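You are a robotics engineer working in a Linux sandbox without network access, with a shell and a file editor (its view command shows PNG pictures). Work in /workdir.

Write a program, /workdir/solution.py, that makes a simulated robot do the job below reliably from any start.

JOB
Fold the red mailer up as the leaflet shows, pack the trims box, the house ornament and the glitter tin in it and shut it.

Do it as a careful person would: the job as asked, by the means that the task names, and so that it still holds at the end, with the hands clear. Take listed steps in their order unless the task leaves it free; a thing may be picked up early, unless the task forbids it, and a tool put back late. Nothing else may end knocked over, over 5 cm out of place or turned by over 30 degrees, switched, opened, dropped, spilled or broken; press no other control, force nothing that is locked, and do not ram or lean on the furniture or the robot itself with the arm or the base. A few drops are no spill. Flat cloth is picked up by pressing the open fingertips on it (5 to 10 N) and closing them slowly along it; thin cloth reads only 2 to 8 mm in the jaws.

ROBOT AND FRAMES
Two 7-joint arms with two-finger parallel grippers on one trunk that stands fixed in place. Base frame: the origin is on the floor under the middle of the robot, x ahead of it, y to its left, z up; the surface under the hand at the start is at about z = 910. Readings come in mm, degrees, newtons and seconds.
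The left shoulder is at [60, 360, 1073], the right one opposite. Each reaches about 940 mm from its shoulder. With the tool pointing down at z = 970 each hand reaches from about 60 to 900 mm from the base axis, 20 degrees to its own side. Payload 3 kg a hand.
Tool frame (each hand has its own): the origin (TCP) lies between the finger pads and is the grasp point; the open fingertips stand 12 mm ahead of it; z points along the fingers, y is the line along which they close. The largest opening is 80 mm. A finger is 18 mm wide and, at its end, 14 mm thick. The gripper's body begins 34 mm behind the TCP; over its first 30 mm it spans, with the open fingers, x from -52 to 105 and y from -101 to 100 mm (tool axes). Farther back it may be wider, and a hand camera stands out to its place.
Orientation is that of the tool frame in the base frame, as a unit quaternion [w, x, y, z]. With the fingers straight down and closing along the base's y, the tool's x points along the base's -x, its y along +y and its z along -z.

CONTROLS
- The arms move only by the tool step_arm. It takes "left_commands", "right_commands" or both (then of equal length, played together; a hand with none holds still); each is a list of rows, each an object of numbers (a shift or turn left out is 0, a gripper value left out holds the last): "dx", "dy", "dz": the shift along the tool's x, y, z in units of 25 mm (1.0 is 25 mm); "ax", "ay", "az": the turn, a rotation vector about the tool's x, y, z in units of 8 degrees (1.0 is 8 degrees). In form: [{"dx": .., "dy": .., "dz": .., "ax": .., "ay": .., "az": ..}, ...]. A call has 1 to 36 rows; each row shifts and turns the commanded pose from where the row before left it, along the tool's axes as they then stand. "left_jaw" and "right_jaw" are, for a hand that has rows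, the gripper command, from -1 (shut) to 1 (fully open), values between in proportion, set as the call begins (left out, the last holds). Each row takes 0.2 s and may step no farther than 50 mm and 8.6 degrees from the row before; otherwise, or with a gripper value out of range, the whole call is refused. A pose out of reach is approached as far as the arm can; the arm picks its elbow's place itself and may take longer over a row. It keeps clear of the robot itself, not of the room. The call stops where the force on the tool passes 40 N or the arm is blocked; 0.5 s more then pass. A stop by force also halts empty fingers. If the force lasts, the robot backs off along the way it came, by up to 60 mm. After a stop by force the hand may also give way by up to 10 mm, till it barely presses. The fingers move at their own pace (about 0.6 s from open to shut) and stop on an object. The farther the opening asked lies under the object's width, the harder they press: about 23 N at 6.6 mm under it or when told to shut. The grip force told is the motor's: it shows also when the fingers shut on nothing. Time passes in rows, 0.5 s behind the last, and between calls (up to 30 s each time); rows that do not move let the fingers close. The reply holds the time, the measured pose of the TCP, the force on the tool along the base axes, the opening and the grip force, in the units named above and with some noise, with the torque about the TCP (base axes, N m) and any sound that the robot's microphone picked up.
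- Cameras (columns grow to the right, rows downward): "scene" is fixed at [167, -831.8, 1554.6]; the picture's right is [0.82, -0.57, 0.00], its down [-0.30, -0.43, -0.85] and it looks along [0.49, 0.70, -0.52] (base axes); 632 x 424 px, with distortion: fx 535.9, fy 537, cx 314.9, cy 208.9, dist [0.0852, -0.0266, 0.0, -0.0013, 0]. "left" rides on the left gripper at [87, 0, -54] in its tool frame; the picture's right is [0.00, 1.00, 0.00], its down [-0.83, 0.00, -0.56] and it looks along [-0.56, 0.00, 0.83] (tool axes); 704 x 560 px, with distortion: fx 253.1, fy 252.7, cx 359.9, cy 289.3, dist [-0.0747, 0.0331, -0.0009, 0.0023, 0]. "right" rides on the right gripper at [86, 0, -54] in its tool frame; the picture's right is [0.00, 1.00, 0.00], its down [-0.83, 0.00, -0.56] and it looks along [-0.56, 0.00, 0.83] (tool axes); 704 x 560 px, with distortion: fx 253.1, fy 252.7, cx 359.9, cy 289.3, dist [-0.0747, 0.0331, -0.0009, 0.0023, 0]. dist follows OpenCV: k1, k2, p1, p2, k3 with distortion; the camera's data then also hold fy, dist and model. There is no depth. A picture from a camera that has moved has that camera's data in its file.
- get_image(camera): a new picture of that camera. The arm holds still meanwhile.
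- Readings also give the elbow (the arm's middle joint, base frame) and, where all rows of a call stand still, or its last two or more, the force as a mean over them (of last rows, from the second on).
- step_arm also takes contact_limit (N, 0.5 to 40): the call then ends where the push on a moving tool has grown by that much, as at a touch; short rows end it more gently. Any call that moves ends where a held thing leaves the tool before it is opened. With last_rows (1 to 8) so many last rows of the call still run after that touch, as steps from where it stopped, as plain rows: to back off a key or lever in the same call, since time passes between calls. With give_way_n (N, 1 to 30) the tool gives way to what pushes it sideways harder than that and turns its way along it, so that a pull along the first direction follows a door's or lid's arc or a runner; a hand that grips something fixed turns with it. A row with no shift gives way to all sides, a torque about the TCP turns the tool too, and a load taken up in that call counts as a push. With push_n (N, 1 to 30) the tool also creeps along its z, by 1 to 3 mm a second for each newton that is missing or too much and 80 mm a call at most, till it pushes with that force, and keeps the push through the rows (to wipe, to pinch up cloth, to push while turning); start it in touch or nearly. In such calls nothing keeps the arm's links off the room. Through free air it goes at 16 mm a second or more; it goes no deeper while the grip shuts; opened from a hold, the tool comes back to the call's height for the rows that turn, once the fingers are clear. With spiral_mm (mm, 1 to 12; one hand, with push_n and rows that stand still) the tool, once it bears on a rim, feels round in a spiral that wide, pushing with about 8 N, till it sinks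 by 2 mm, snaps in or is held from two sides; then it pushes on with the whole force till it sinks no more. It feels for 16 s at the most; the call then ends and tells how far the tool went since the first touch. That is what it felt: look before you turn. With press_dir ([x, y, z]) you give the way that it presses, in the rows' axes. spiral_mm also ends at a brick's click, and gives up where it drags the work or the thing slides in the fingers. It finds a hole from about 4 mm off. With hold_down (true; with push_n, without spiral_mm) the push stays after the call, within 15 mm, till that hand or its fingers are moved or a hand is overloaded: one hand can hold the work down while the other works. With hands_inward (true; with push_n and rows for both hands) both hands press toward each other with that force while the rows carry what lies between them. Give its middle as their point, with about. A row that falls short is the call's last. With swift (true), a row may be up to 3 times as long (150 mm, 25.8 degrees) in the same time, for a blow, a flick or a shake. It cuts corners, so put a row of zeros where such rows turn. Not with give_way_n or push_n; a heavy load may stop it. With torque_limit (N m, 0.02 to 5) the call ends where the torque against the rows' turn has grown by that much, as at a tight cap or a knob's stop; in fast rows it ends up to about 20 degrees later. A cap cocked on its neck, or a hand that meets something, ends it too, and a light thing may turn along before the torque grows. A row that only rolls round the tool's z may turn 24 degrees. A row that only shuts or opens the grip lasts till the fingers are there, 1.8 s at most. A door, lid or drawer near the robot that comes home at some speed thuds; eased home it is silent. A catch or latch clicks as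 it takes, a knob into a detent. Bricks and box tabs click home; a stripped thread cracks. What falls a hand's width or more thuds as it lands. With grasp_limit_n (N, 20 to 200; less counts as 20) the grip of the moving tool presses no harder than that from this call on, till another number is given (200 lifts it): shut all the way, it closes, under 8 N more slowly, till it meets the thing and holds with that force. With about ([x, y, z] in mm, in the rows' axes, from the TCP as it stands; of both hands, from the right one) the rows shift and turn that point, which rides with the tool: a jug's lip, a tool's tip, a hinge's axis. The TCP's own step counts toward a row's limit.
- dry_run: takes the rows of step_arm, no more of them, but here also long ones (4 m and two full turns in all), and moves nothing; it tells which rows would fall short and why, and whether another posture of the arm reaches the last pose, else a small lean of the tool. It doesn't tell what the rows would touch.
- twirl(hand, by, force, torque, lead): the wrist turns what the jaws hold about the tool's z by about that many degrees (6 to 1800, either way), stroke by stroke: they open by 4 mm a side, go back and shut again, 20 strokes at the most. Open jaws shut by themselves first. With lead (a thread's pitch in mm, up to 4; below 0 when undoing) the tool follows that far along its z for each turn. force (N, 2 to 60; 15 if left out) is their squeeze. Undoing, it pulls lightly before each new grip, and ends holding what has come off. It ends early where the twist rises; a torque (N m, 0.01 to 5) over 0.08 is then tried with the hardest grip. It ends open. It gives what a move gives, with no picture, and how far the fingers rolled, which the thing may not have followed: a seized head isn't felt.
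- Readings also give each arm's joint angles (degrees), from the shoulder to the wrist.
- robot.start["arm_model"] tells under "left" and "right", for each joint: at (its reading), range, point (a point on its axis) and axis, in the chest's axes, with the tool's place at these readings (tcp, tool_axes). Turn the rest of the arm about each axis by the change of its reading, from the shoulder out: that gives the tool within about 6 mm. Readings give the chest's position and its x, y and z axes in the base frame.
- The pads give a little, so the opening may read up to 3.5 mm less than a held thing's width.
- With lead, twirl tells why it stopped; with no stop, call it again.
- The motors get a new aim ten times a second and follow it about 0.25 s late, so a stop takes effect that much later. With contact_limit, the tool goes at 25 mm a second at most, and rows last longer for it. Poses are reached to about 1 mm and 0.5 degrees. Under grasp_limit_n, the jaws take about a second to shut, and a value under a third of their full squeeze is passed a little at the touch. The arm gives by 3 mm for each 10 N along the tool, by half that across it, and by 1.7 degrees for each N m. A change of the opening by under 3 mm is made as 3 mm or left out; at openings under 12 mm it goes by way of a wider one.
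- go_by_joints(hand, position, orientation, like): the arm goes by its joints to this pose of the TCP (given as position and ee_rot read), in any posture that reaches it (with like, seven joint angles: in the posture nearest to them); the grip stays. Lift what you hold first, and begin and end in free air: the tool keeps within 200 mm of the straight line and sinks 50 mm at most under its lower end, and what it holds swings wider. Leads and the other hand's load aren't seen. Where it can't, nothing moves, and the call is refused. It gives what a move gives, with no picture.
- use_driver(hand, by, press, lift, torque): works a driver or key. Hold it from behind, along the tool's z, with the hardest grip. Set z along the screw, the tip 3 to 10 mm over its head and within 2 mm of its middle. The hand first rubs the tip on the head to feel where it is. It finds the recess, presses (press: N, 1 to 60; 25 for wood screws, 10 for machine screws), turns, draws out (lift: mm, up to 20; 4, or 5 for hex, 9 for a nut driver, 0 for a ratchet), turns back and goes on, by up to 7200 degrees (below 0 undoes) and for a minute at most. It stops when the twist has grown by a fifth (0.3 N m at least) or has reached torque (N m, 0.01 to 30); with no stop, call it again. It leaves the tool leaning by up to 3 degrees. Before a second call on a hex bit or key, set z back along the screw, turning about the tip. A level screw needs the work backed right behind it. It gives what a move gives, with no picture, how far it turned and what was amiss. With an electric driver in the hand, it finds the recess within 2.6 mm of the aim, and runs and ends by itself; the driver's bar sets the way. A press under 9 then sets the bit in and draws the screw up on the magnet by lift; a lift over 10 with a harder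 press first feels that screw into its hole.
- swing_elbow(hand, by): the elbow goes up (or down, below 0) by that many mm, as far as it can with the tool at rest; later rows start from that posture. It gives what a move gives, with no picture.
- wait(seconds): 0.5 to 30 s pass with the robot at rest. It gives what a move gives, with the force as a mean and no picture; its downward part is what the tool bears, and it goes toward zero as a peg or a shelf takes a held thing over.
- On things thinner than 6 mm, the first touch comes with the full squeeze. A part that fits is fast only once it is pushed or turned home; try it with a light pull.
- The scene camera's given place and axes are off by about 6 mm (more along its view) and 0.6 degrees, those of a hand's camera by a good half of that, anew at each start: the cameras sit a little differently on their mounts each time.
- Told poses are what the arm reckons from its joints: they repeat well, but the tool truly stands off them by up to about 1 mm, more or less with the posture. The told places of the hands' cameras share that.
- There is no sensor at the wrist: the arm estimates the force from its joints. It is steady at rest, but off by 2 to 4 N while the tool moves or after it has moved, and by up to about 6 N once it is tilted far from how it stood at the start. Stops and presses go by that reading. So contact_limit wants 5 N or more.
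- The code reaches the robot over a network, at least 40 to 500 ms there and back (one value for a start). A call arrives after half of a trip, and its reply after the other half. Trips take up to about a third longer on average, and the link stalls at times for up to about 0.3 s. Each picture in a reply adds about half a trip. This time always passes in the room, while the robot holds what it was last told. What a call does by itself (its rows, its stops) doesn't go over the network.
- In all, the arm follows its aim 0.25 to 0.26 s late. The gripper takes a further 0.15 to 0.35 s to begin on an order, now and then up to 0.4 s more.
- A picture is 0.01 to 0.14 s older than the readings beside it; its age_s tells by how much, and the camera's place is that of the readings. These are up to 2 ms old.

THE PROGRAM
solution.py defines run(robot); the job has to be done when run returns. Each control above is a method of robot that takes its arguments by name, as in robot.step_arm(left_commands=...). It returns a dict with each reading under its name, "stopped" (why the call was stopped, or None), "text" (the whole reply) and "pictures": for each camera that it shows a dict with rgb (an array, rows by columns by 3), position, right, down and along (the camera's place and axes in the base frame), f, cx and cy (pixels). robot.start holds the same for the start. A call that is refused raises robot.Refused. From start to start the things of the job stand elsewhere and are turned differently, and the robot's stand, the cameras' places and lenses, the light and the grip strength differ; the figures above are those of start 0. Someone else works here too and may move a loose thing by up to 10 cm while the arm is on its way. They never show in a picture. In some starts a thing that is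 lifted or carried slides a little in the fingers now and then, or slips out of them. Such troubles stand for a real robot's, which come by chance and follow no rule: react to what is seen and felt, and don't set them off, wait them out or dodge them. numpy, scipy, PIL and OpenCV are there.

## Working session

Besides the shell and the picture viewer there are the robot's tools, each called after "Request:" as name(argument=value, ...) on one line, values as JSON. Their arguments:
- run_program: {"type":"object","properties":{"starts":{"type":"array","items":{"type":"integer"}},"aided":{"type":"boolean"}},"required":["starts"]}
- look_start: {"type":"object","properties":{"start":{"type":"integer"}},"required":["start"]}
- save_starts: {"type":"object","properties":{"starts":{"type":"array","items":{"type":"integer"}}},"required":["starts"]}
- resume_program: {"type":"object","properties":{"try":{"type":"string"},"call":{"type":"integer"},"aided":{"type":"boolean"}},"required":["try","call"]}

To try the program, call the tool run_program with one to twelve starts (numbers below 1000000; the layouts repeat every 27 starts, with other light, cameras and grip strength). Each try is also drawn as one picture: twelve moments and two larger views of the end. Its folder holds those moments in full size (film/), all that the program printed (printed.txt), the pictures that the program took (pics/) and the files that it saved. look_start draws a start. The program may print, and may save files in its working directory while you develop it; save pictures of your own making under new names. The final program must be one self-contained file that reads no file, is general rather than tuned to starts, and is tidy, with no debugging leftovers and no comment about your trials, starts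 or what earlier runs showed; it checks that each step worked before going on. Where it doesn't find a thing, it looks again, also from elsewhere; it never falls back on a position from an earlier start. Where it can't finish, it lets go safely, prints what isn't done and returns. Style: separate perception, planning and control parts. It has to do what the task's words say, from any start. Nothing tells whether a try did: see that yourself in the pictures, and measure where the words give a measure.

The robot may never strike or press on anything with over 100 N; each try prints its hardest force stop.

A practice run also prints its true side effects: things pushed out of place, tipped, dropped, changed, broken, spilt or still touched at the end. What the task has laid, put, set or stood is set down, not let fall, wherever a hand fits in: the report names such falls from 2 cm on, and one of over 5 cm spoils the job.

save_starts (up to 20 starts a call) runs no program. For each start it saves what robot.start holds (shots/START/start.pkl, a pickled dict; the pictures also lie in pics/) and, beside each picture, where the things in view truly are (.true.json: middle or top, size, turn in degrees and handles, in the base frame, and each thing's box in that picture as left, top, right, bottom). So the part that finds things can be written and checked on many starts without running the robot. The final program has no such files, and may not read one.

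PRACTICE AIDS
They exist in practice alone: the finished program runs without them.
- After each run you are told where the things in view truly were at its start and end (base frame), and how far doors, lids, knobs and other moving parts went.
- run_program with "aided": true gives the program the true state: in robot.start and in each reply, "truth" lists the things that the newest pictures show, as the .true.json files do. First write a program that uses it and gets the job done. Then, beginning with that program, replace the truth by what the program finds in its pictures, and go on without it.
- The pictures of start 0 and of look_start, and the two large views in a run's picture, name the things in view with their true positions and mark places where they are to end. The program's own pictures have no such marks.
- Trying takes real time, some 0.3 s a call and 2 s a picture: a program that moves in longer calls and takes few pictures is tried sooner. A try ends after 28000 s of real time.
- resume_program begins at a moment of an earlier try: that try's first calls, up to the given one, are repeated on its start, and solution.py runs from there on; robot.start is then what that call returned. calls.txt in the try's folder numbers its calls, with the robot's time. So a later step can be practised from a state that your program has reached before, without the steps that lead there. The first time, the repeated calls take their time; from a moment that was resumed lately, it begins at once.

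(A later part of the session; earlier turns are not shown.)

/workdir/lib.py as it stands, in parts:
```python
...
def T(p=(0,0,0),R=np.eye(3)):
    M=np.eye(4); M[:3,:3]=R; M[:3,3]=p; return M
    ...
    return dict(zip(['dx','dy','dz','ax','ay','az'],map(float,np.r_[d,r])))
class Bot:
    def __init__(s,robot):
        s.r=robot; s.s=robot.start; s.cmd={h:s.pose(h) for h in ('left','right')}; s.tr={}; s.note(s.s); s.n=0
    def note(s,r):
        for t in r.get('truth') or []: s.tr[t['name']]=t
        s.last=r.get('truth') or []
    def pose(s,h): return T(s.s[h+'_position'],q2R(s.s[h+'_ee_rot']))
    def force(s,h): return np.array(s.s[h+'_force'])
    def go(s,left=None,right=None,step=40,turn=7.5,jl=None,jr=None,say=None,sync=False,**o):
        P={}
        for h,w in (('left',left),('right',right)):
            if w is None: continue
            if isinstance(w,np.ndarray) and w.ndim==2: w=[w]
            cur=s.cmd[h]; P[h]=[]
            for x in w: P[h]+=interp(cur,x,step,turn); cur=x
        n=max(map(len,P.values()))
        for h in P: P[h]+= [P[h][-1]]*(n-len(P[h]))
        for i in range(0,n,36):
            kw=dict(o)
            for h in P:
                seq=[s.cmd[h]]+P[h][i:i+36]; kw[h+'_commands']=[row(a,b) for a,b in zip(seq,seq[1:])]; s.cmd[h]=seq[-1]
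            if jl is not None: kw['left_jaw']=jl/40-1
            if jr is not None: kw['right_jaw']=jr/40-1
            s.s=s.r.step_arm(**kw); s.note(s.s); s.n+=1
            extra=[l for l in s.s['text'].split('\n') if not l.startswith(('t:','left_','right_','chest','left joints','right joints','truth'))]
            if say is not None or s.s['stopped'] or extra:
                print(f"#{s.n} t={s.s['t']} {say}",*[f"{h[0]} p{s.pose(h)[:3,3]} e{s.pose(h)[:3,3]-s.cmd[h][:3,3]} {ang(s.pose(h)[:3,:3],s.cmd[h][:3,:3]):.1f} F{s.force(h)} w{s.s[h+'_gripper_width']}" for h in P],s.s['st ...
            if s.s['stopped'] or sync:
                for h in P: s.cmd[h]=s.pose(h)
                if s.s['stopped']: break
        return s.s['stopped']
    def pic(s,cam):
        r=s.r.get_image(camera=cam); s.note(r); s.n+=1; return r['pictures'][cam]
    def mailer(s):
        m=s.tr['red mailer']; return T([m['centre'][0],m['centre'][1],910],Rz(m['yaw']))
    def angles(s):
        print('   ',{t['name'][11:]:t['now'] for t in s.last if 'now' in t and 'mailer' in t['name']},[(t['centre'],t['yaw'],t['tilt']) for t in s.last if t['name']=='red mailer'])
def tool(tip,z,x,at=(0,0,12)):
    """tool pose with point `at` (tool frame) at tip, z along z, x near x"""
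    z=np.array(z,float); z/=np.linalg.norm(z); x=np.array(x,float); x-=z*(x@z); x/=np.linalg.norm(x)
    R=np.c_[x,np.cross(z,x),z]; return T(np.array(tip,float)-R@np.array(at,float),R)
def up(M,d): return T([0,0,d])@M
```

```bash
cd /workdir; python3 - <<'E'
s=open('lib.py').read()
s=s.replace("class Bot:","""_log=[]
def log(*a):
    if not _log: _log.append(open('log.txt','w'))
    print(*a,file=_log[0],flush=True)
class Bot:""").replace("print(f\"#","log(f\"#").replace("print('   ',{t['name'][11:]:t['now'] for t in s.last if 'now' in t and 'mailer' in t['name']}","log('   ',' '.join(''.join(w[0] for w in t['name'][11:].split())+'='+str(t['now']) for t in s.last if 'now' in t and 'mailer' in t['name'])")
s=s.replace("s.s['stopped'] or '',*extra)","'STOP' if s.s['stopped'] else '',*[e[:110] for e in extra])")
open('lib.py','w').write(s)
E
cat > last.sh <<'E'
d=$(ls -d /workdir/runs/* | sort -V | tail -1); echo $d; cut -c1-${1:-260} $d/log.txt; tail -5 $d/printed.txt | cut -c1-300
E
cat > solution.py <<'E'
import sys; sys.path.insert(0,'/workdir')
from lib import *
def run(robot):
    b=Bot(robot); M=b.mailer(); b.angles()
    H=M@tool([-185,0,3],[0,0,-1],[-1,0,0])
    P=M@tool([-30,-124,0],[0,0,-1],[0,-1,0],at=(-9,0,12))
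    b.go(left=[up(H,60),up(H,5)])
    b.go(left=[b.cmd['left']]*10,push_n=30,hold_down=True,say='press')
    b.go(right=[up(P,60),up(P,6)],jr=0,say='above')
    b.go(right=up(P,1),say='near')
    b.pic('right')
    P=b.cmd['right']
    b.go(right=[P]*6+[up(P,k) for k in range(1,13)],push_n=6,press_dir=[-1,0,0],say='lift',sync=True); b.angles()
    b.go(right=up(b.cmd['right'],3),say='up'); b.angles()
    b.pic('right'); b.angles()
    b.go(right=T(-M[:3,1]*15)@b.cmd['right'],say='back'); b.angles()
    b.pic('right'); b.angles()
E
```

```text
(no output)
```

Request:
run_program(starts=[2], aided=true)

```text
start 2: the program ran to its end; ended at 21 s after 10 calls; force stops 0; side effects: mailer left inner is still touched; picture: runs/005_start2/film.png
truly, at the start (base frame, mm): red mailer middle [630.0, 126.0, 911.0], turned -92.0 degrees; trims box middle [798.0, -95.0, 919.0], turned 25.0 degrees; red mailer inside top [634.0, 126.0, 913.0], turned -92.0 degrees; house ornament middle [500.0, -160.0, 919.0], turned -166.0 degrees; glitter tin middle [640.0, -185.0, 919.0], turned -36.0 degrees; red door gable middle [502.0, -350.0, 975.0], turned -135.0 degrees; window wall middle [442.0, -290.0, 949.0], turned -135.0 degrees; window wall middle [472.0, -320.0, 949.0], turned -135.0 degrees; snowy tree middle [565.0, -257.0, 957.0], turned -90.0 degrees; blue window gable middle [531.0, -380.0, 975.0], turned -135.0 degrees; red mailer left front ear middle [546.0, 248.0, 911.0], turned to -0.0 degrees (shut 90.0, open 0.0); red mailer front wall middle [542.0, 129.0, 911.0], turned to 0.0 degrees (shut 90.0, open 0.0); snowy tree middle [618.0, -310.0, 957.0], turned -90.0 degrees; red mailer left outer wall middle [633.0, 259.0, 911.0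], turned to -0.0 degrees (shut 90.0, open 0.0); wall holder middle [487.0, -335.0, 919.0], turned -135.0 degrees; red mailer left wall top middle [634.0, 296.0, 911.0], turned to 0.0 degrees (shut 90.0, open 0.0)
truly, at the end (base frame, mm): red mailer middle [630.0, 126.0, 912.0], turned -92.0 degrees; trims box middle [798.0, -95.0, 919.0], turned 25.0 degrees; red mailer inside top [634.0, 126.0, 913.0], turned -92.0 degrees; house ornament middle [500.0, -160.0, 919.0], turned -166.0 degrees; glitter tin middle [640.0, -185.0, 919.0], turned -36.0 degrees; red mailer left wall top middle [635.0, 296.0, 912.0], turned to -0.8 degrees (shut 90.0, open 0.0); red mailer left inner wall middle [636.0, 333.0, 911.0], turned to 0.7 degrees (shut 90.0, open 0.0); red mailer left outer wall middle [634.0, 259.0, 912.0], turned to 0.1 degrees (shut 90.0, open 0.0); red mailer left back ear middle [720.0, 243.0, 912.0], turned to 0.0 degrees (shut 90.0, open 0.0); red mailer left front ear middle [547.0, 248.0, 912.0], turned to -0.0 degrees (shut 90.0, open 0.0); red mailer front wall middle [542.0, 129.0, 912.0], turned to 0.0 degrees (shut 90.0, open 0.0); red mailer right front ear middle [540.0, 10.0, 912.0], turned to 0.0 degrees (shut 90.0, open 0.0); dishwasher tablet middle [620.0, 460.0, 917.0], turned -66.0 degrees; red mailer left lid wing middle [807.0, 233.0, 911.0], turned to -0.0 degrees (shut 90.0, open 0.0); red mailer right outer wall middle [626.0, -6.0, 912.0], turned to 0.0 degrees (shut 90.0, open 0.0); red mailer back wall middle [718.0, 124.0, 911.0], turned to -0.0 degrees (shut 90.0, open 0.0)
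truly, parts that move: red mailer left front ear turns from 90 (shut) to 0 (open) degrees: -0 at the start, -0 to -0 on the way, -0 at the end; red mailer front wall turns from 90 (shut) to 0 (open) degrees: 0 at the start, 0 to 0 on the way, 0 at the end; red mailer left outer wall turns from 90 (shut) to 0 (open) degrees: -0 at the start, -0 to 0.1 on the way, 0.1 at the end; red mailer left wall top turns from 90 (shut) to 0 (open) degrees: 0 at the start, -0.9 to 0 on the way, -0.8 at the end; red mailer left inner wall turns from 90 (shut) to 0 (open) degrees: 0 at the start, 0 to 1.1 on the way, 0.7 at the end; red mailer left back ear turns from 90 (shut) to 0 (open) degrees: 0 at the start, 0 to 0 on the way, 0 at the end; red mailer left lid wing turns from 90 (shut) to 0 (open) degrees: 0 at the start, 0 to 0 on the way, -0 at the end; red mailer back wall turns from 90 (shut) to 0 (open) degrees: -0 at the start, -0 to -0 on the way, -0 at the end
```

```bash
cd /workdir; sh last.sh
```

```text
/workdir/runs/005_start2
    lfe=-0.0 fw=0.0 low=-0.0 lwt=0.0 [([630.0, 126.0, 911.0], -92.0, 0)]
#2 t=6.7 press l p[636.3 310.9 925.2] e[-0.2  0.  -4.8] 0.2 F[-13.5   2.9  30.1] w79.6 
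#3 t=9.8 above r p[ 500.4   89.8 1030.9] e[  2.3 -70.8 102.9] 0.5 F[ 1.5 -0.6  0.6] w0.0  right hand out of reach, approached as far as the arm can: row 10 (row 10: the arm would meet the other arm; s
#4 t=11.7 near r p[ 501.7   89.8 1025.8] e[  3.6 -70.8 102.8] 0.5 F[ 1.  -0.3  0.9] w0.0 
#6 t=16.2 lift r p[ 509.4   88.5 1028.5] e[ 11.3 -72.1  93.5] 0.4 F[-0.6  0.1 -0.4] w0.0 STOP right hand out of reach, approached as far as the arm can: row 3 (row 3: the arm would meet the robot's body;  the right forearm leant on something, up to 62 N stops 
    lwt=-0.8 liw=0.8 low=0.1 lbe=0.0 lfe=-0.0 fw=0.0 rfe=0.0 llw=-0.0 row=0.0 bw=-0.0 [([630.0, 126.0, 912.0], -92.0, 0)]
#7 t=18.1 up r p[ 506.9   89.3 1030.1] e[-2.5  0.8 -1.4] 0.2 F[-0.8  0.3 -0.3] w0.0  the right forearm leant on something, up to 9 N stops so far: 1
    lwt=-0.8 liw=0.8 low=0.1 lbe=0.0 lfe=-0.0 fw=0.0 rfe=0.0 llw=-0.0 row=0.0 bw=-0.0 [([630.0, 126.0, 912.0], -92.0, 0)]
    lwt=-0.8 liw=0.8 low=0.1 lbe=0.0 lfe=-0.0 fw=0.0 rfe=0.0 llw=-0.0 row=0.0 bw=-0.0 [([630.0, 126.0, 912.0], -92.0, 0)]
#9 t=19.9 back r p[ 492.7   89.1 1030. ] e[-1.7  0.1 -1.5] 0.3 F[0.5 0.2 0.1] w0.0  stops so far: 1
    lwt=-0.8 liw=0.7 low=0.1 lbe=0.0 lfe=-0.0 fw=0.0 rfe=0.0 llw=-0.0 row=0.0 bw=-0.0 [([630.0, 126.0, 912.0], -92.0, 0)]
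    lwt=-0.8 liw=0.7 low=0.1 lbe=0.0 lfe=-0.0 fw=0.0 rfe=0.0 llw=-0.0 row=0.0 bw=-0.0 [([630.0, 126.0, 912.0], -92.0, 0)]
```

View /workdir/runs/005_start2/film.png

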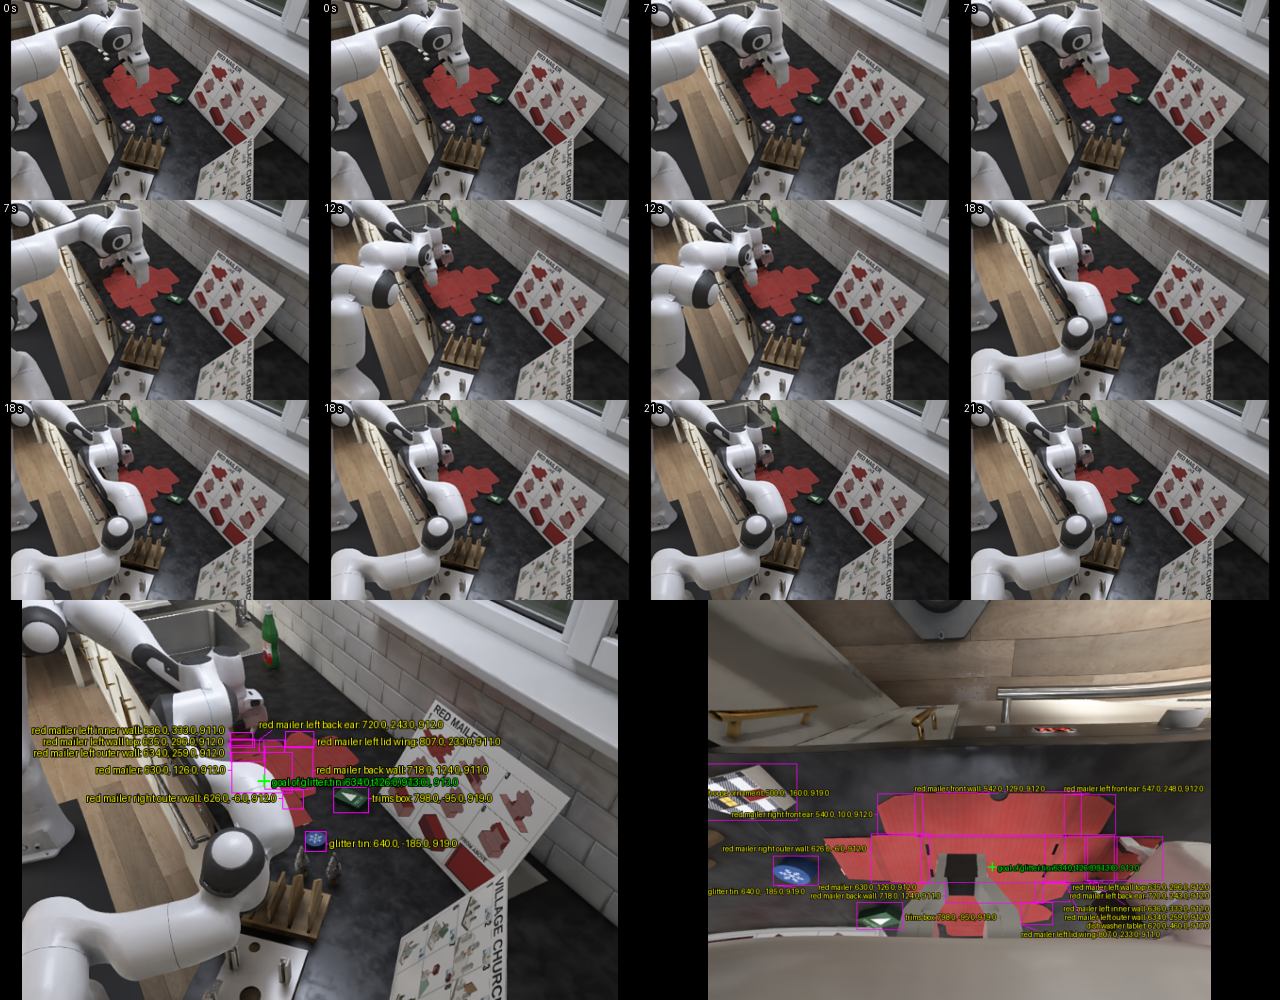

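```bash
cd /workdir; python3 - <<'E'
s=open('lib.py').read()
s=s.replace("            if jl is not None: kw['left_jaw']","""            if check:
                d=s.r.dry_run(**{k:v for k,v in kw.items() if k.endswith('_commands')}); s.n+=1
                if 'short' in d['text'] or 'reach' in d['text'] and 'all' not in d['text'] or say=='dry': log('DRY',say,{k:v for k,v in d.items() if k!='truth'})
                if 'would meet' in d['text'] or 'out of reach' in d['text']: raise SystemExit
            if jl is not None: kw['left_jaw']""").replace("sync=False,","sync=False,check=True,")
open('lib.py','w').write(s)
E
cat > solution.py <<'E'
import sys; sys.path.insert(0,'/workdir')
from lib import *
def run(robot):
    b=Bot(robot); M=b.mailer(); b.angles()
    H=M@tool([-130,0,3],[np.sin(.6),0,-np.cos(.6)],[-1,0,0],at=(9,0,12))
    P=M@tool([40,-124,0],[0,0,-1],[0,-1,0],at=(-9,0,12))
    b.go(left=[up(H,60),up(H,5)],say='dry')
    b.go(left=[b.cmd['left']]*10,push_n=30,press_dir=list(H[:3,:3].T@[0,0,-1]),hold_down=True,say='press')
    b.go(right=[up(P,60),up(P,6)],jr=0,say='above')
    b.go(right=up(P,1),say='near')
    b.pic('right')
    P=b.cmd['right']
    b.go(right=[P]*6+[up(P,k) for k in range(1,13)],push_n=6,press_dir=[-1,0,0],say='lift',sync=True); b.angles()
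    b.go(right=up(b.cmd['right'],3),say='up'); b.angles()
    b.pic('right'); b.angles()
    b.go(right=T(-M[:3,1]*15)@b.cmd['right'],say='back'); b.angles()
    b.pic('right'); b.angles()
E
```

```text
(no output)
```

Request:
run_program(starts=[2], aided=true)

```text
start 2: the program ran to its end; ended at 24 s after 17 calls; force stops 0; side effects: mailer left side is still touched; picture: runs/006_start2/film.png
truly, at the start (base frame, mm): red mailer middle [630.0, 126.0, 911.0], turned -92.0 degrees; trims box middle [798.0, -95.0, 919.0], turned 25.0 degrees; red mailer inside top [634.0, 126.0, 913.0], turned -92.0 degrees; house ornament middle [500.0, -160.0, 919.0], turned -166.0 degrees; glitter tin middle [640.0, -185.0, 919.0], turned -36.0 degrees; red door gable middle [502.0, -350.0, 975.0], turned -135.0 degrees; window wall middle [442.0, -290.0, 949.0], turned -135.0 degrees; window wall middle [472.0, -320.0, 949.0], turned -135.0 degrees; snowy tree middle [565.0, -257.0, 957.0], turned -90.0 degrees; blue window gable middle [531.0, -380.0, 975.0], turned -135.0 degrees; red mailer left front ear middle [546.0, 248.0, 911.0], turned to -0.0 degrees (shut 90.0, open 0.0); red mailer front wall middle [542.0, 129.0, 911.0], turned to 0.0 degrees (shut 90.0, open 0.0); snowy tree middle [618.0, -310.0, 957.0], turned -90.0 degrees; red mailer left outer wall middle [633.0, 259.0, 911.0], turned to -0.0 degrees (shut 90.0, open 0.0); wall holder middle [487.0, -335.0, 919.0], turned -135.0 degrees; red mailer left wall top middle [634.0, 296.0, 911.0], turned to 0.0 degrees (shut 90.0, open 0.0)
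truly, at the end (base frame, mm): red mailer middle [632.0, 127.0, 912.0], turned -91.0 degrees; trims box middle [798.0, -95.0, 919.0], turned 25.0 degrees; red mailer inside top [636.0, 126.0, 913.0], turned -91.0 degrees; house ornament middle [500.0, -160.0, 919.0], turned -166.0 degrees; glitter tin middle [640.0, -185.0, 919.0], turned -36.0 degrees; red mailer left outer wall middle [634.0, 259.0, 911.0], turned to -0.0 degrees (shut 90.0, open 0.0); red mailer left wall top middle [635.0, 296.0, 911.0], turned to 0.7 degrees (shut 90.0, open 0.0); red mailer front wall middle [544.0, 128.0, 912.0], turned to 1.0 degrees (shut 90.0, open 0.0); red mailer left inner wall middle [636.0, 333.0, 912.0], turned to -0.0 degrees (shut 90.0, open 0.0); red mailer left back ear middle [721.0, 243.0, 912.0], turned to 1.4 degrees (shut 90.0, open 0.0); red mailer left front ear middle [548.0, 247.0, 913.0], turned to 1.3 degrees (shut 90.0, open 0.0); red mailer right front ear middle [542.0, 10.0, 912.0], turned to -0.0 degrees (shut 90.0, open 0.0); dishwasher start button middle [462.0, 132.0, 791.0], slid to -0.0 (shut 0.0, open 2.0); red mailer back wall middle [720.0, 125.0, 912.0], turned to 0.0 degrees (shut 90.0, open 0.0); red mailer right outer wall middle [629.0, -6.0, 912.0], turned to -0.0 degrees (shut 90.0, open 0.0); red mailer left lid wing middle [808.0, 235.0, 912.0], turned to 1.4 degrees (shut 90.0, open 0.0)
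truly, parts that move: red mailer left front ear turns from 90 (shut) to 0 (open) degrees: -0 at the start, -0 to 1.3 on the way, 1.3 at the end; red mailer front wall turns from 90 (shut) to 0 (open) degrees: 0 at the start, 0 to 1 on the way, 1 at the end; red mailer left outer wall turns from 90 (shut) to 0 (open) degrees: -0 at the start, -0.1 to -0 on the way, -0 at the end; red mailer left wall top turns from 90 (shut) to 0 (open) degrees: 0 at the start, 0 to 0.7 on the way, 0.7 at the end; red mailer left inner wall turns from 90 (shut) to 0 (open) degrees: 0 at the start, 0 to 0 on the way, -0 at the end; red mailer left back ear turns from 90 (shut) to 0 (open) degrees: 0 at the start, 0 to 1.4 on the way, 1.4 at the end; red mailer back wall turns from 90 (shut) to 0 (open) degrees: -0 at the start, -0 to -0 on the way, 0 at the end; red mailer left lid wing turns from 90 (shut) to 0 (open) degrees: 0 at the start, 0 to 1.4 on the way, 1.4 at the end
```

```bash
cd /workdir; sh last.sh 400
```

```text
/workdir/runs/006_start2
    lfe=-0.0 fw=0.0 low=-0.0 lwt=0.0 [([630.0, 126.0, 911.0], -92.0, 0)]
DRY dry {'stopped': None, 'text': 'every row is in reach', 'every row is in reach': '', 'pictures': {}}
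#2 t=4.2 dry l p[634.4 255.8 933.2] e[-0.1  0.5  0.2] 0.2 F[-0.1  1.   0.4] w80.0 
DRY press {'stopped': None, 'text': 'every row is in reach', 'every row is in reach': '', 'pictures': {}}
#4 t=7.7 press l p[634.9 255.7 927.9] e[ 0.4  0.4 -5.1] 0.1 F[-10.7  -0.8  29.4] w79.6 
DRY above {'stopped': None, 'text': 'every row is in reach', 'every row is in reach': '', 'pictures': {}}
#6 t=12.2 above r p[495.4  90.9 928.3] e[-0.3  0.2  0.3] 0.3 F[-1.   0.4  0.8] w0.0 
DRY near {'stopped': None, 'text': 'every row is in reach', 'every row is in reach': '', 'pictures': {}}
#8 t=13.8 near r p[496.4  90.5 923.5] e[ 0.7 -0.2  0.5] 0.3 F[-1.   0.2  0.3] w0.0 
DRY lift {'stopped': None, 'text': 'every row is in reach', 'every row is in reach': '', 'pictures': {}}
#11 t=19.4 lift r p[504.6  90.4 935.1] e[ 8.9 -0.3  0.1] 0.3 F[-0.4 -0.2  0. ] w0.0 
    low=-0.1 lwt=0.7 fw=1.0 liw=-0.0 lbe=1.4 lfe=1.3 rfe=-0.0 bw=0.0 row=-0.0 llw=1.4 [([632.0, 127.0, 912.0], -91.0, 0)]
DRY up {'stopped': None, 'text': 'every row is in reach', 'every row is in reach': '', 'pictures': {}}
#13 t=21.0 up r p[505.1  90.1 938.2] e[ 0.5 -0.3  0.1] 0.0 F[0.3 0.2 0.4] w0.0 
    low=-0.1 lwt=0.7 fw=1.0 liw=-0.0 lbe=1.4 lfe=1.3 rfe=-0.0 bw=0.0 row=-0.0 llw=1.4 [([632.0, 127.0, 912.0], -91.0, 0)]
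    low=-0.1 lwt=0.7 fw=1.0 liw=-0.0 lbe=1.4 lfe=1.3 rfe=-0.0 bw=0.0 row=-0.0 llw=1.4 [([632.0, 127.0, 912.0], -91.0, 0)]
DRY back {'stopped': None, 'text': 'every row is in reach', 'every row is in reach': '', 'pictures': {}}
#16 t=23.3 back r p[489.6  90.4 938.1] e[-0.  -0.5  0. ] 0.2 F[0.8 0.2 1. ] w0.0 
    low=-0.0 lwt=0.7 fw=1.0 liw=-0.0 lbe=1.4 lfe=1.3 rfe=-0.0 bw=0.0 row=-0.0 llw=1.4 [([632.0, 127.0, 912.0], -91.0, 0)]
    low=-0.0 lwt=0.7 fw=1.0 liw=-0.0 lbe=1.4 lfe=1.3 rfe=-0.0 bw=0.0 row=-0.0 llw=1.4 [([632.0, 127.0, 912.0], -91.0, 0)]
```

```bash
cd /workdir; python3 - <<'E'
s=open('lib.py').read()
s=s.replace("if 'short' in d['text'] or 'reach' in d['text'] and 'all' not in d['text'] or say=='dry': log(","if d['text']!='every row is in reach': log(").replace("if 'would meet' in d['text'] or 'out of reach' in d['text']: raise SystemExit","if d['text']!='every row is in reach': raise RuntimeError('reach')").replace("{k:v for k,v in d.items() if k!='truth'}","d['text']")
open('lib.py','w').write(s)
E
cat > solution.py <<'E'
import sys; sys.path.insert(0,'/workdir')
from lib import *
def run(robot):
    b=Bot(robot); M=b.mailer(); b.angles()
    H=M@tool([-130,0,3],[np.sin(.6),0,-np.cos(.6)],[-1,0,0],at=(9,0,12))
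    b.go(left=[up(H,60),up(H,5)])
    b.go(left=[b.cmd['left']]*10,push_n=30,press_dir=list(H[:3,:3].T@[0,0,-1]),hold_down=True,say='press')
    # pad of the finger at -v; tool x along +u -> y = z cross x
    t=np.radians(5)
    P=M@tool([40,-124,0],[0,np.sin(t),-np.cos(t)],[1,0,0],at=(0,40,12)); log(P[:3,:3])
    b.go(right=[up(P,60),up(P,6)],jr=80,say='above')
    b.go(right=up(P,-3),step=1,contact_limit=5,say='table')
    P=b.cmd['right']; v=M[:3,1]
    b.go(right=T(v*4)@P,step=1,say='in'); b.angles(); b.pic('right')
    for k in range(8):
        b.go(right=T(v*0.7+[0,0,1.0])@b.cmd['right'],step=.5,say='lift'); b.angles()
    b.pic('right'); b.angles()
    b.go(right=T(-M[:3,1]*15)@b.cmd['right'],say='back'); b.angles()
E
```

```text
(no output)
```

Request:
run_program(starts=[2], aided=true)

```text
start 2: the program ran to its end; ended at 37 s after 30 calls; force stops 0; side effects: mailer left side is still touched; picture: runs/007_start2/film.png
truly, at the start (base frame, mm): red mailer middle [630.0, 126.0, 911.0], turned -92.0 degrees; trims box middle [798.0, -95.0, 919.0], turned 25.0 degrees; red mailer inside top [634.0, 126.0, 913.0], turned -92.0 degrees; house ornament middle [500.0, -160.0, 919.0], turned -166.0 degrees; glitter tin middle [640.0, -185.0, 919.0], turned -36.0 degrees; red door gable middle [502.0, -350.0, 975.0], turned -135.0 degrees; window wall middle [442.0, -290.0, 949.0], turned -135.0 degrees; window wall middle [472.0, -320.0, 949.0], turned -135.0 degrees; snowy tree middle [565.0, -257.0, 957.0], turned -90.0 degrees; blue window gable middle [531.0, -380.0, 975.0], turned -135.0 degrees; red mailer left front ear middle [546.0, 248.0, 911.0], turned to -0.0 degrees (shut 90.0, open 0.0); red mailer front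 wall middle [542.0, 129.0, 911.0], turned to 0.0 degrees (shut 90.0, open 0.0); snowy tree middle [618.0, -310.0, 957.0], turned -90.0 degrees; red mailer left outer wall middle [633.0, 259.0, 911.0], turned to -0.0 degrees (shut 90.0, open 0.0); wall holder middle [487.0, -335.0, 919.0], turned -135.0 degrees; red mailer left wall top middle [634.0, 296.0, 911.0], turned to 0.0 degrees (shut 90.0, open 0.0)
truly, at the end (base frame, mm): red mailer middle [634.0, 127.0, 912.0], turned -91.0 degrees; trims box middle [798.0, -95.0, 919.0], turned 25.0 degrees; red mailer inside top [638.0, 127.0, 913.0], turned -91.0 degrees; house ornament middle [500.0, -160.0, 919.0], turned -166.0 degrees; glitter tin middle [640.0, -185.0, 919.0], turned -36.0 degrees; red mailer left outer wall middle [635.0, 260.0, 911.0], turned to -0.0 degrees (shut 90.0, open 0.0); red mailer left wall top middle [635.0, 297.0, 911.0], turned to 0.6 degrees (shut 90.0, open 0.0); red mailer front wall middle [546.0, 128.0, 912.0], turned to 0.9 degrees (shut 90.0, open 0.0); red mailer left inner wall middle [636.0, 334.0, 912.0], turned to -0.0 degrees (shut 90.0, open 0.0); red mailer right front ear middle [546.0, 9.0, 912.0], turned to -0.0 degrees (shut 90.0, open 0.0); red mailer left back ear middle [721.0, 245.0, 912.0], turned to 1.1 degrees (shut 90.0, open 0.0); red mailer left front ear middle [548.0, 247.0, 912.0], turned to 0.8 degrees (shut 90.0, open 0.0); red mailer right outer wall middle [632.0, -5.0, 912.0], turned to -0.0 degrees (shut 90.0, open 0.0); red mailer back wall middle [722.0, 126.0, 912.0], turned to 0.0 degrees (shut 90.0, open 0.0); red mailer right wall top middle [632.0, -43.0, 912.0], turned to -0.0 degrees (shut 90.0, open 0.0); red mailer left lid wing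 middle [809.0, 237.0, 912.0], turned to 0.9 degrees (shut 90.0, open 0.0)
truly, parts that move: red mailer left front ear turns from 90 (shut) to 0 (open) degrees: -0 at the start, -0 to 0.8 on the way, 0.8 at the end; red mailer front wall turns from 90 (shut) to 0 (open) degrees: 0 at the start, 0 to 3.2 on the way, 0.9 at the end; red mailer left outer wall turns from 90 (shut) to 0 (open) degrees: -0 at the start, -0.1 to 1 on the way, -0 at the end; red mailer left wall top turns from 90 (shut) to 0 (open) degrees: 0 at the start, 0 to 0.6 on the way, 0.6 at the end; red mailer left inner wall turns from 90 (shut) to 0 (open) degrees: 0 at the start, 0 to 0 on the way, -0 at the end; red mailer left back ear turns from 90 (shut) to 0 (open) degrees: 0 at the start, 0 to 1.1 on the way, 1.1 at the end; red mailer back wall turns from 90 (shut) to 0 (open) degrees: -0 at the start, -0 to -0 on the way, 0 at the end; red mailer left lid wing turns from 90 (shut) to 0 (open) degrees: 0 at the start, 0 to 0.9 on the way, 0.9 at the end
```

```bash
cd /workdir; sh last.sh 200
```

```text
/workdir/runs/007_start2
    lfe=-0.0 fw=0.0 low=-0.0 lwt=0.0 [([630.0, 126.0, 911.0], -92.0, 0)]
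#4 t=7.6 press l p[635.  255.3 927.9] e[ 0.5  0.  -5.1] 0.2 F[-8.1 -3.3 31. ] w79.8 
[[-0.  -1.   0.1]
 [-1.   0.  -0. ]
 [ 0.  -0.1 -1. ]]
#6 t=12.6 above r p[543.5  88.8 931.9] e[ 0.  -0.2  0.5] 0.2 F[0.3 0.7 1.6] w80.0 
#8 t=15.9 table r p[543.3  88.5 926.9] e[-0.2 -0.5  4.5] 0.3 F[-0.1 -0.6  2.8] w80.0 STOP stopped in row 9 (right hand): the force on the tool changed by as much as was asked; the commanded pose now l
#10 t=18.1 in r p[546.3  89.4 926.5] e[-1.   1.  -0.4] 0.3 F[-3.1  0.1  2.9] w80.0 
    low=-0.1 fw=0.0 lwt=0.6 liw=-0.0 rfe=-0.0 lbe=0.0 lfe=0.0 row=0.0 rwt=-0.0 bw=0.0 llw=0.0 [([630.0, 126.0, 911.0], -92.0, 0)]
#13 t=20.7 lift r p[546.5  89.3 926.6] e[-1.5  1.  -1.3] 0.3 F[-3.5 -0.1  1.5] w80.0 
    low=-0.0 fw=0.0 lwt=0.6 liw=-0.0 rfe=-0.0 lbe=0.0 lfe=0.0 row=-0.0 rwt=-0.0 bw=0.0 llw=0.0 [([630.0, 126.0, 912.0], -92.0, 0)]
#15 t=22.6 lift r p[547.4  89.3 927.8] e[-1.3  1.  -1.1] 0.1 F[-4.3  0.4  0.5] w80.0 
    low=0.2 fw=0.6 lwt=0.6 liw=-0.0 rfe=-0.0 lbe=0.2 lfe=0.2 row=-0.0 rwt=-0.0 bw=0.0 llw=0.2 [([631.0, 127.0, 912.0], -91.0, 0)]
#17 t=24.7 lift r p[547.9  88.9 928.5] e[-1.5  0.6 -1.4] 0.1 F[-4.8  0.6  0.3] w80.0 
    low=0.3 fw=0.9 lwt=0.6 liw=-0.0 rfe=-0.0 lbe=0.3 lfe=0.3 row=-0.0 rwt=-0.0 bw=0.0 llw=0.3 [([631.0, 127.0, 912.0], -91.0, 0)]
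#19 t=26.7 lift r p[548.6  88.6 929.1] e[-1.5  0.3 -1.8] 0.4 F[-6.4 -1.4  0.6] w80.0 
    low=0.5 fw=1.2 lwt=0.6 liw=-0.0 rfe=-0.0 lbe=0.5 lfe=0.4 row=-0.0 rwt=-0.0 bw=-0.0 llw=0.4 [([632.0, 127.0, 912.0], -91.0, 1)]
#21 t=28.7 lift r p[549.3  88.5 930.3] e[-1.5  0.3 -1.6] 0.4 F[-6.3 -1.4  0.4] w80.0 
    low=0.6 fw=1.8 lwt=0.6 liw=-0.0 rfe=-0.0 lbe=0.6 lfe=0.5 row=-0.0 rwt=-0.0 bw=-0.0 llw=0.5 [([632.0, 127.0, 913.0], -91.0, 1)]
#23 t=30.7 lift r p[549.6  88.5 931. ] e[-1.9  0.3 -1.9] 0.5 F[-6.3 -1.2  0.2] w80.0 
    low=0.7 fw=2.3 lwt=0.6 liw=-0.0 rfe=-0.0 lbe=0.8 lfe=0.6 row=-0.0 rwt=-0.0 bw=0.0 llw=0.7 [([633.0, 127.0, 913.0], -91.0, 1)]
#25 t=32.7 lift r p[550.3  88.5 932. ] e[-1.9  0.3 -1.9] 0.5 F[-6.3 -1.  -0.1] w80.0 
    low=0.9 fw=2.8 lwt=0.6 liw=-0.0 rfe=-0.0 lbe=0.9 lfe=0.7 row=-0.0 rwt=-0.0 bw=0.0 llw=0.8 [([633.0, 127.0, 913.0], -91.0, 1)]
#27 t=34.8 lift r p[550.8  88.1 932.9] e[-2.1 -0.1 -2. ] 0.5 F[-5.9 -1.2 -0.2] w80.0 
    low=1.0 fw=3.2 lwt=0.6 liw=-0.0 rfe=-0.0 lbe=1.0 lfe=0.8 row=-0.0 rwt=-0.0 bw=0.0 llw=0.9 [([633.0, 127.0, 913.0], -91.0, 1)]
    low=1.0 fw=3.2 lwt=0.6 liw=-0.0 rfe=-0.0 lbe=1.0 lfe=0.8 row=-0.0 rwt=-0.0 bw=0.0 llw=0.9 [([634.0, 127.0, 913.0], -91.0, 1)]
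#30 t=37.1 back r p[539.4  88.9 934. ] e[ 1.5  0.2 -0.9] 0.1 F[0.3 0.4 1.5] w80.0 
    low=-0.0 lwt=0.6 fw=0.9 liw=-0.0 rfe=-0.0 lbe=1.1 lfe=0.8 row=-0.0 bw=0.0 rwt=-0.0 llw=0.9 [([634.0, 127.0, 912.0], -91.0, 0)]
```

```bash
cd /workdir; cat > solution.py <<'E'
import sys; sys.path.insert(0,'/workdir')
from lib import *
def run(robot):
    b=Bot(robot); M=b.mailer(); b.angles()
    H=M@tool([-160,0,3],[np.sin(.6),0,-np.cos(.6)],[-1,0,0],at=(9,0,12))
    b.go(left=[up(H,60),up(H,5)])
    b.go(left=[b.cmd['left']]*10,push_n=30,press_dir=list(H[:3,:3].T@[0,0,-1]),hold_down=True,say='press')
    t=np.radians(5)
    P=M@tool([0,-124,0],[0,np.sin(t),-np.cos(t)],[1,0,0],at=(0,40,12))
    b.go(right=[up(P,60),up(P,6)],jr=80,say='above')
    b.go(right=up(P,-3),step=1,contact_limit=5,say='table')
    P=b.cmd['right']; v=M[:3,1]
    b.pic('right')
    def at(th,d,low=0): 
        th=np.radians(th); return T(v*(3.7+d+66*(1-np.cos(th)))+[0,0,66*np.sin(th)-low])@P
    b.go(right=[at(0,1)],step=2,say='in'); b.angles()
    b.go(right=[at(a,min(4,1+a/3)) for a in range(2,22,2)],say='20'); b.angles()
    b.go(right=[at(a,4,(a-20)/5) for a in range(24,44,4)],say='40'); b.angles()
    b.pic('right'); b.angles()
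    b.go(right=T(-v*25)@b.cmd['right'],say='back'); b.angles()
    b.go(right=[b.cmd['right']]*10,say='wait'); b.angles()
    b.pic('right'); b.angles()
E
```

```text
(no output)
```

Request:
run_program(starts=[2], aided=true)

```text
start 2: the program ran to its end; ended at 31 s after 21 calls; force stops 0; side effects: mailer left side is still touched; picture: runs/008_start2/film.png
truly, at the start (base frame, mm): red mailer middle [630.0, 126.0, 911.0], turned -92.0 degrees; trims box middle [798.0, -95.0, 919.0], turned 25.0 degrees; red mailer inside top [634.0, 126.0, 913.0], turned -92.0 degrees; house ornament middle [500.0, -160.0, 919.0], turned -166.0 degrees; glitter tin middle [640.0, -185.0, 919.0], turned -36.0 degrees; red door gable middle [502.0, -350.0, 975.0], turned -135.0 degrees; window wall middle [442.0, -290.0, 949.0], turned -135.0 degrees; window wall middle [472.0, -320.0, 949.0], turned -135.0 degrees; snowy tree middle [565.0, -257.0, 957.0], turned -90.0 degrees; blue window gable middle [531.0, -380.0, 975.0], turned -135.0 degrees; red mailer left front ear middle [546.0, 248.0, 911.0], turned to -0.0 degrees (shut 90.0, open 0.0); red mailer front wall middle [542.0, 129.0, 911.0], turned to 0.0 degrees (shut 90.0, open 0.0); snowy tree middle [618.0, -310.0, 957.0], turned -90.0 degrees; red mailer left outer wall middle [633.0, 259.0, 911.0], turned to -0.0 degrees (shut 90.0, open 0.0); wall holder middle [487.0, -335.0, 919.0], turned -135.0 degrees; red mailer left wall top middle [634.0, 296.0, 911.0], turned to 0.0 degrees (shut 90.0, open 0.0)
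truly, at the end (base frame, mm): red mailer middle [630.0, 127.0, 911.0], turned -92.0 degrees; trims box middle [798.0, -95.0, 919.0], turned 25.0 degrees; red mailer inside top [634.0, 126.0, 913.0], turned -92.0 degrees; house ornament middle [500.0, -160.0, 919.0], turned -166.0 degrees; glitter tin middle [640.0, -185.0, 919.0], turned -36.0 degrees; red mailer left wall top middle [635.0, 296.0, 911.0], turned to 1.4 degrees (shut 90.0, open 0.0); red mailer left outer wall middle [634.0, 259.0, 911.0], turned to -0.1 degrees (shut 90.0, open 0.0); red mailer left inner wall middle [636.0, 333.0, 912.0], turned to -0.0 degrees (shut 90.0, open 0.0); red mailer front wall middle [542.0, 129.0, 912.0], turned to 0.0 degrees (shut 90.0, open 0.0); red mailer left back ear middle [720.0, 243.0, 911.0], turned to 0.0 degrees (shut 90.0, open 0.0); red mailer left front ear middle [547.0, 248.0, 911.0], turned to 0.0 degrees (shut 90.0, open 0.0); red mailer right front ear middle [540.0, 10.0, 912.0], turned to -0.0 degrees (shut 90.0, open 0.0); red mailer right outer wall middle [626.0, -6.0, 912.0], turned to -0.0 degrees (shut 90.0, open 0.0); dishwasher tablet middle [620.0, 460.0, 917.0], turned -66.0 degrees; red mailer left lid wing middle [807.0, 233.0, 911.0], turned to 0.0 degrees (shut 90.0, open 0.0); red mailer back wall middle [718.0, 124.0, 912.0], turned to -0.0 degrees (shut 90.0, open 0.0)
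truly, parts that move: red mailer left front ear turns from 90 (shut) to 0 (open) degrees: -0 at the start, -0 to -0 on the way, 0 at the end; red mailer front wall turns from 90 (shut) to 0 (open) degrees: 0 at the start, 0 to 0 on the way, 0 at the end; red mailer left outer wall turns from 90 (shut) to 0 (open) degrees: -0 at the start, -0.1 to -0 on the way, -0.1 at the end; red mailer left wall top turns from 90 (shut) to 0 (open) degrees: 0 at the start, 0 to 1.4 on the way, 1.4 at the end; red mailer left inner wall turns from 90 (shut) to 0 (open) degrees: 0 at the start, 0 to 0 on the way, -0 at the end; red mailer left back ear turns from 90 (shut) to 0 (open) degrees: 0 at the start, 0 to 0 on the way, 0 at the end; red mailer left lid wing turns from 90 (shut) to 0 (open) degrees: 0 at the start, 0 to 0 on the way, 0 at the end; red mailer back wall turns from 90 (shut) to 0 (open) degrees: -0 at the start, -0 to -0 on the way, -0 at the end
```

```bash
cd /workdir; sh last.sh 200
```

```text
/workdir/runs/008_start2
    lfe=-0.0 fw=0.0 low=-0.0 lwt=0.0 [([630.0, 126.0, 911.0], -92.0, 0)]
#4 t=7.7 press l p[635.7 285.2 927.8] e[ 0.1 -0.1 -5.2] 0.3 F[-7.6 -1.6 29.1] w79.6 
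#6 t=12.6 above r p[544.9 128.3 931.3] e[ 0.  -0.7 -0.1] 0.3 F[0.7 0.6 1.4] w80.0 
#8 t=15.9 table r p[544.3 129.3 927.2] e[-0.6  0.3  4.8] 0.3 F[0.5 0.5 1.7] w79.8 STOP stopped in row 9 (right hand): the force on the tool changed by as much as was asked; the commanded pose now l
#11 t=18.5 in r p[549.  128.4 927.1] e[ 0.  -0.7 -0.1] 0.3 F[0.2 0.1 0.8] w80.0 
    fw=0.0 lwt=1.4 low=-0.1 liw=-0.0 lbe=0.0 lfe=0.0 rfe=-0.0 row=-0.0 bw=-0.0 llw=0.0 [([630.0, 126.0, 911.0], -92.0, 0)]
#13 t=21.9 20 r p[556.9 128.1 949.3] e[ 0.9 -0.8 -0.5] 0.0 F[1.4 1.1 1.1] w80.0 
    lwt=1.4 low=-0.1 fw=0.0 liw=-0.0 lbe=0.0 lfe=0.0 rfe=-0.0 row=-0.0 bw=-0.0 llw=0.0 [([630.0, 126.0, 911.0], -92.0, 0)]
#15 t=24.4 40 r p[567.4 127.7 965.4] e[-0.  -0.8 -0.2] 0.0 F[1.  2.2 1.3] w80.0 
    lwt=1.4 low=-0.1 liw=-0.0 fw=0.0 lbe=0.0 lfe=0.0 rfe=-0.0 row=-0.0 bw=-0.0 llw=0.0 [([630.0, 126.0, 911.0], -92.0, 0)]
    lwt=1.4 low=-0.1 liw=-0.0 fw=0.0 lbe=0.0 lfe=0.0 rfe=-0.0 row=-0.0 bw=-0.0 llw=0.0 [([630.0, 126.0, 911.0], -92.0, 0)]
#18 t=26.9 back r p[543.  128.7 965.4] e[ 0.6 -0.7 -0.2] 0.1 F[0.8 1.4 1.1] w80.0 
    lwt=1.4 low=-0.1 liw=-0.0 fw=0.0 lbe=0.0 lfe=0.0 rfe=-0.0 row=-0.0 llw=0.0 bw=-0.0 [([630.0, 127.0, 911.0], -92.0, 0)]
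#20 t=30.3 wait r p[543.1 128.8 965.4] e[ 0.7 -0.6 -0.2] 0.0 F[0.8 1.4 1.1] w80.0 
    lwt=1.4 low=-0.1 liw=-0.0 fw=0.0 lbe=0.0 lfe=0.0 rfe=-0.0 row=-0.0 llw=0.0 bw=-0.0 [([630.0, 127.0, 911.0], -92.0, 0)]
    lwt=1.4 low=-0.1 liw=-0.0 fw=0.0 lbe=0.0 lfe=0.0 rfe=-0.0 row=-0.0 llw=0.0 bw=-0.0 [([630.0, 127.0, 911.0], -92.0, 0)]
```

```bash
cd /workdir; cat > solution.py <<'E'
import sys; sys.path.insert(0,'/workdir')
from lib import *
def run(robot):
    b=Bot(robot); M=b.mailer(); b.angles()
    H=M@tool([-160,0,3],[np.sin(.6),0,-np.cos(.6)],[-1,0,0],at=(9,0,12))
    b.go(left=[up(H,60),up(H,5)])
    b.go(left=[b.cmd['left']]*10,push_n=30,press_dir=list(H[:3,:3].T@[0,0,-1]),hold_down=True,say='press')
    t=np.radians(5)
    P=M@tool([-24,-124,0],[0,np.sin(t),-np.cos(t)],[1,0,0],at=(0,40,12))
    b.go(right=[up(P,60),up(P,6)],jr=80,say='above')
    b.go(right=up(P,-3),step=1,contact_limit=5,say='table')
    P=b.cmd['right']; v=M[:3,1]
    def at(th,d,low=0): 
        th=np.radians(th); return T(v*(3.7+d+66*(1-np.cos(th)))+[0,0,66*np.sin(th)-low])@P
    b.go(right=[at(0,1)],step=2,say='in'); b.angles()
    b.go(right=[at(a,min(4,1+a/3)) for a in range(2,22,2)],say='20'); b.angles()
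    b.go(right=[at(a,4,(a-20)/5) for a in range(24,44,4)],say='40'); b.angles()
    b.pic('right'); b.angles()
    b.go(right=T(-v*25)@b.cmd['right'],say='back'); b.angles()
    b.go(right=[b.cmd['right']]*10,say='wait'); b.angles()
    b.pic('right'); b.angles()
E
```

```text
(no output)
```

Request:
run_program(starts=[2], aided=true)

```text
start 2: the program ran to its end; ended at 31 s after 20 calls; force stops 0; side effects: mailer left side is still touched; picture: runs/009_start2/film.png
truly, at the start (base frame, mm): red mailer middle [630.0, 126.0, 911.0], turned -92.0 degrees; trims box middle [798.0, -95.0, 919.0], turned 25.0 degrees; red mailer inside top [634.0, 126.0, 913.0], turned -92.0 degrees; house ornament middle [500.0, -160.0, 919.0], turned -166.0 degrees; glitter tin middle [640.0, -185.0, 919.0], turned -36.0 degrees; red door gable middle [502.0, -350.0, 975.0], turned -135.0 degrees; window wall middle [442.0, -290.0, 949.0], turned -135.0 degrees; window wall middle [472.0, -320.0, 949.0], turned -135.0 degrees; snowy tree middle [565.0, -257.0, 957.0], turned -90.0 degrees; blue window gable middle [531.0, -380.0, 975.0], turned -135.0 degrees; red mailer left front ear middle [546.0, 248.0, 911.0], turned to -0.0 degrees (shut 90.0, open 0.0); red mailer front wall middle [542.0, 129.0, 911.0], turned to 0.0 degrees (shut 90.0, open 0.0); snowy tree middle [618.0, -310.0, 957.0], turned -90.0 degrees; red mailer left outer wall middle [633.0, 259.0, 911.0], turned to -0.0 degrees (shut 90.0, open 0.0); wall holder middle [487.0, -335.0, 919.0], turned -135.0 degrees; red mailer left wall top middle [634.0, 296.0, 911.0], turned to 0.0 degrees (shut 90.0, open 0.0)
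truly, at the end (base frame, mm): red mailer middle [632.0, 127.0, 912.0], turned -91.0 degrees; trims box middle [798.0, -95.0, 919.0], turned 25.0 degrees; red mailer inside top [636.0, 127.0, 913.0], turned -91.0 degrees; house ornament middle [500.0, -160.0, 919.0], turned -166.0 degrees; glitter tin middle [640.0, -185.0, 919.0], turned -36.0 degrees; red mailer left wall top middle [636.0, 297.0, 911.0], turned to 1.5 degrees (shut 90.0, open 0.0); red mailer left outer wall middle [635.0, 259.0, 911.0], turned to -0.1 degrees (shut 90.0, open 0.0); red mailer left inner wall middle [636.0, 333.0, 912.0], turned to -0.0 degrees (shut 90.0, open 0.0); red mailer front wall middle [545.0, 129.0, 912.0], turned to 0.0 degrees (shut 90.0, open 0.0); red mailer left back ear middle [721.0, 244.0, 912.0], turned to 0.8 degrees (shut 90.0, open 0.0); red mailer left front ear middle [548.0, 247.0, 912.0], turned to 0.1 degrees (shut 90.0, open 0.0); red mailer right front ear middle [543.0, 10.0, 912.0], turned to -0.0 degrees (shut 90.0, open 0.0); dishwasher tablet middle [620.0, 460.0, 917.0], turned -66.0 degrees; red mailer left lid wing middle [809.0, 236.0, 912.0], turned to 0.7 degrees (shut 90.0, open 0.0); red mailer back wall middle [721.0, 125.0, 912.0], turned to -0.0 degrees (shut 90.0, open 0.0); red mailer right outer wall middle [630.0, -6.0, 912.0], turned to -0.0 degrees (shut 90.0, open 0.0)
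truly, parts that move: red mailer left front ear turns from 90 (shut) to 0 (open) degrees: -0 at the start, -0 to 0.1 on the way, 0.1 at the end; red mailer front wall turns from 90 (shut) to 0 (open) degrees: 0 at the start, 0 to 0 on the way, 0 at the end; red mailer left outer wall turns from 90 (shut) to 0 (open) degrees: -0 at the start, -0.1 to -0 on the way, -0.1 at the end; red mailer left wall top turns from 90 (shut) to 0 (open) degrees: 0 at the start, 0 to 1.5 on the way, 1.5 at the end; red mailer left inner wall turns from 90 (shut) to 0 (open) degrees: 0 at the start, 0 to 0 on the way, -0 at the end; red mailer left back ear turns from 90 (shut) to 0 (open) degrees: 0 at the start, 0 to 0.8 on the way, 0.8 at the end; red mailer left lid wing turns from 90 (shut) to 0 (open) degrees: 0 at the start, 0 to 0.7 on the way, 0.7 at the end; red mailer back wall turns from 90 (shut) to 0 (open) degrees: -0 at the start, -0 to -0 on the way, -0 at the end
```

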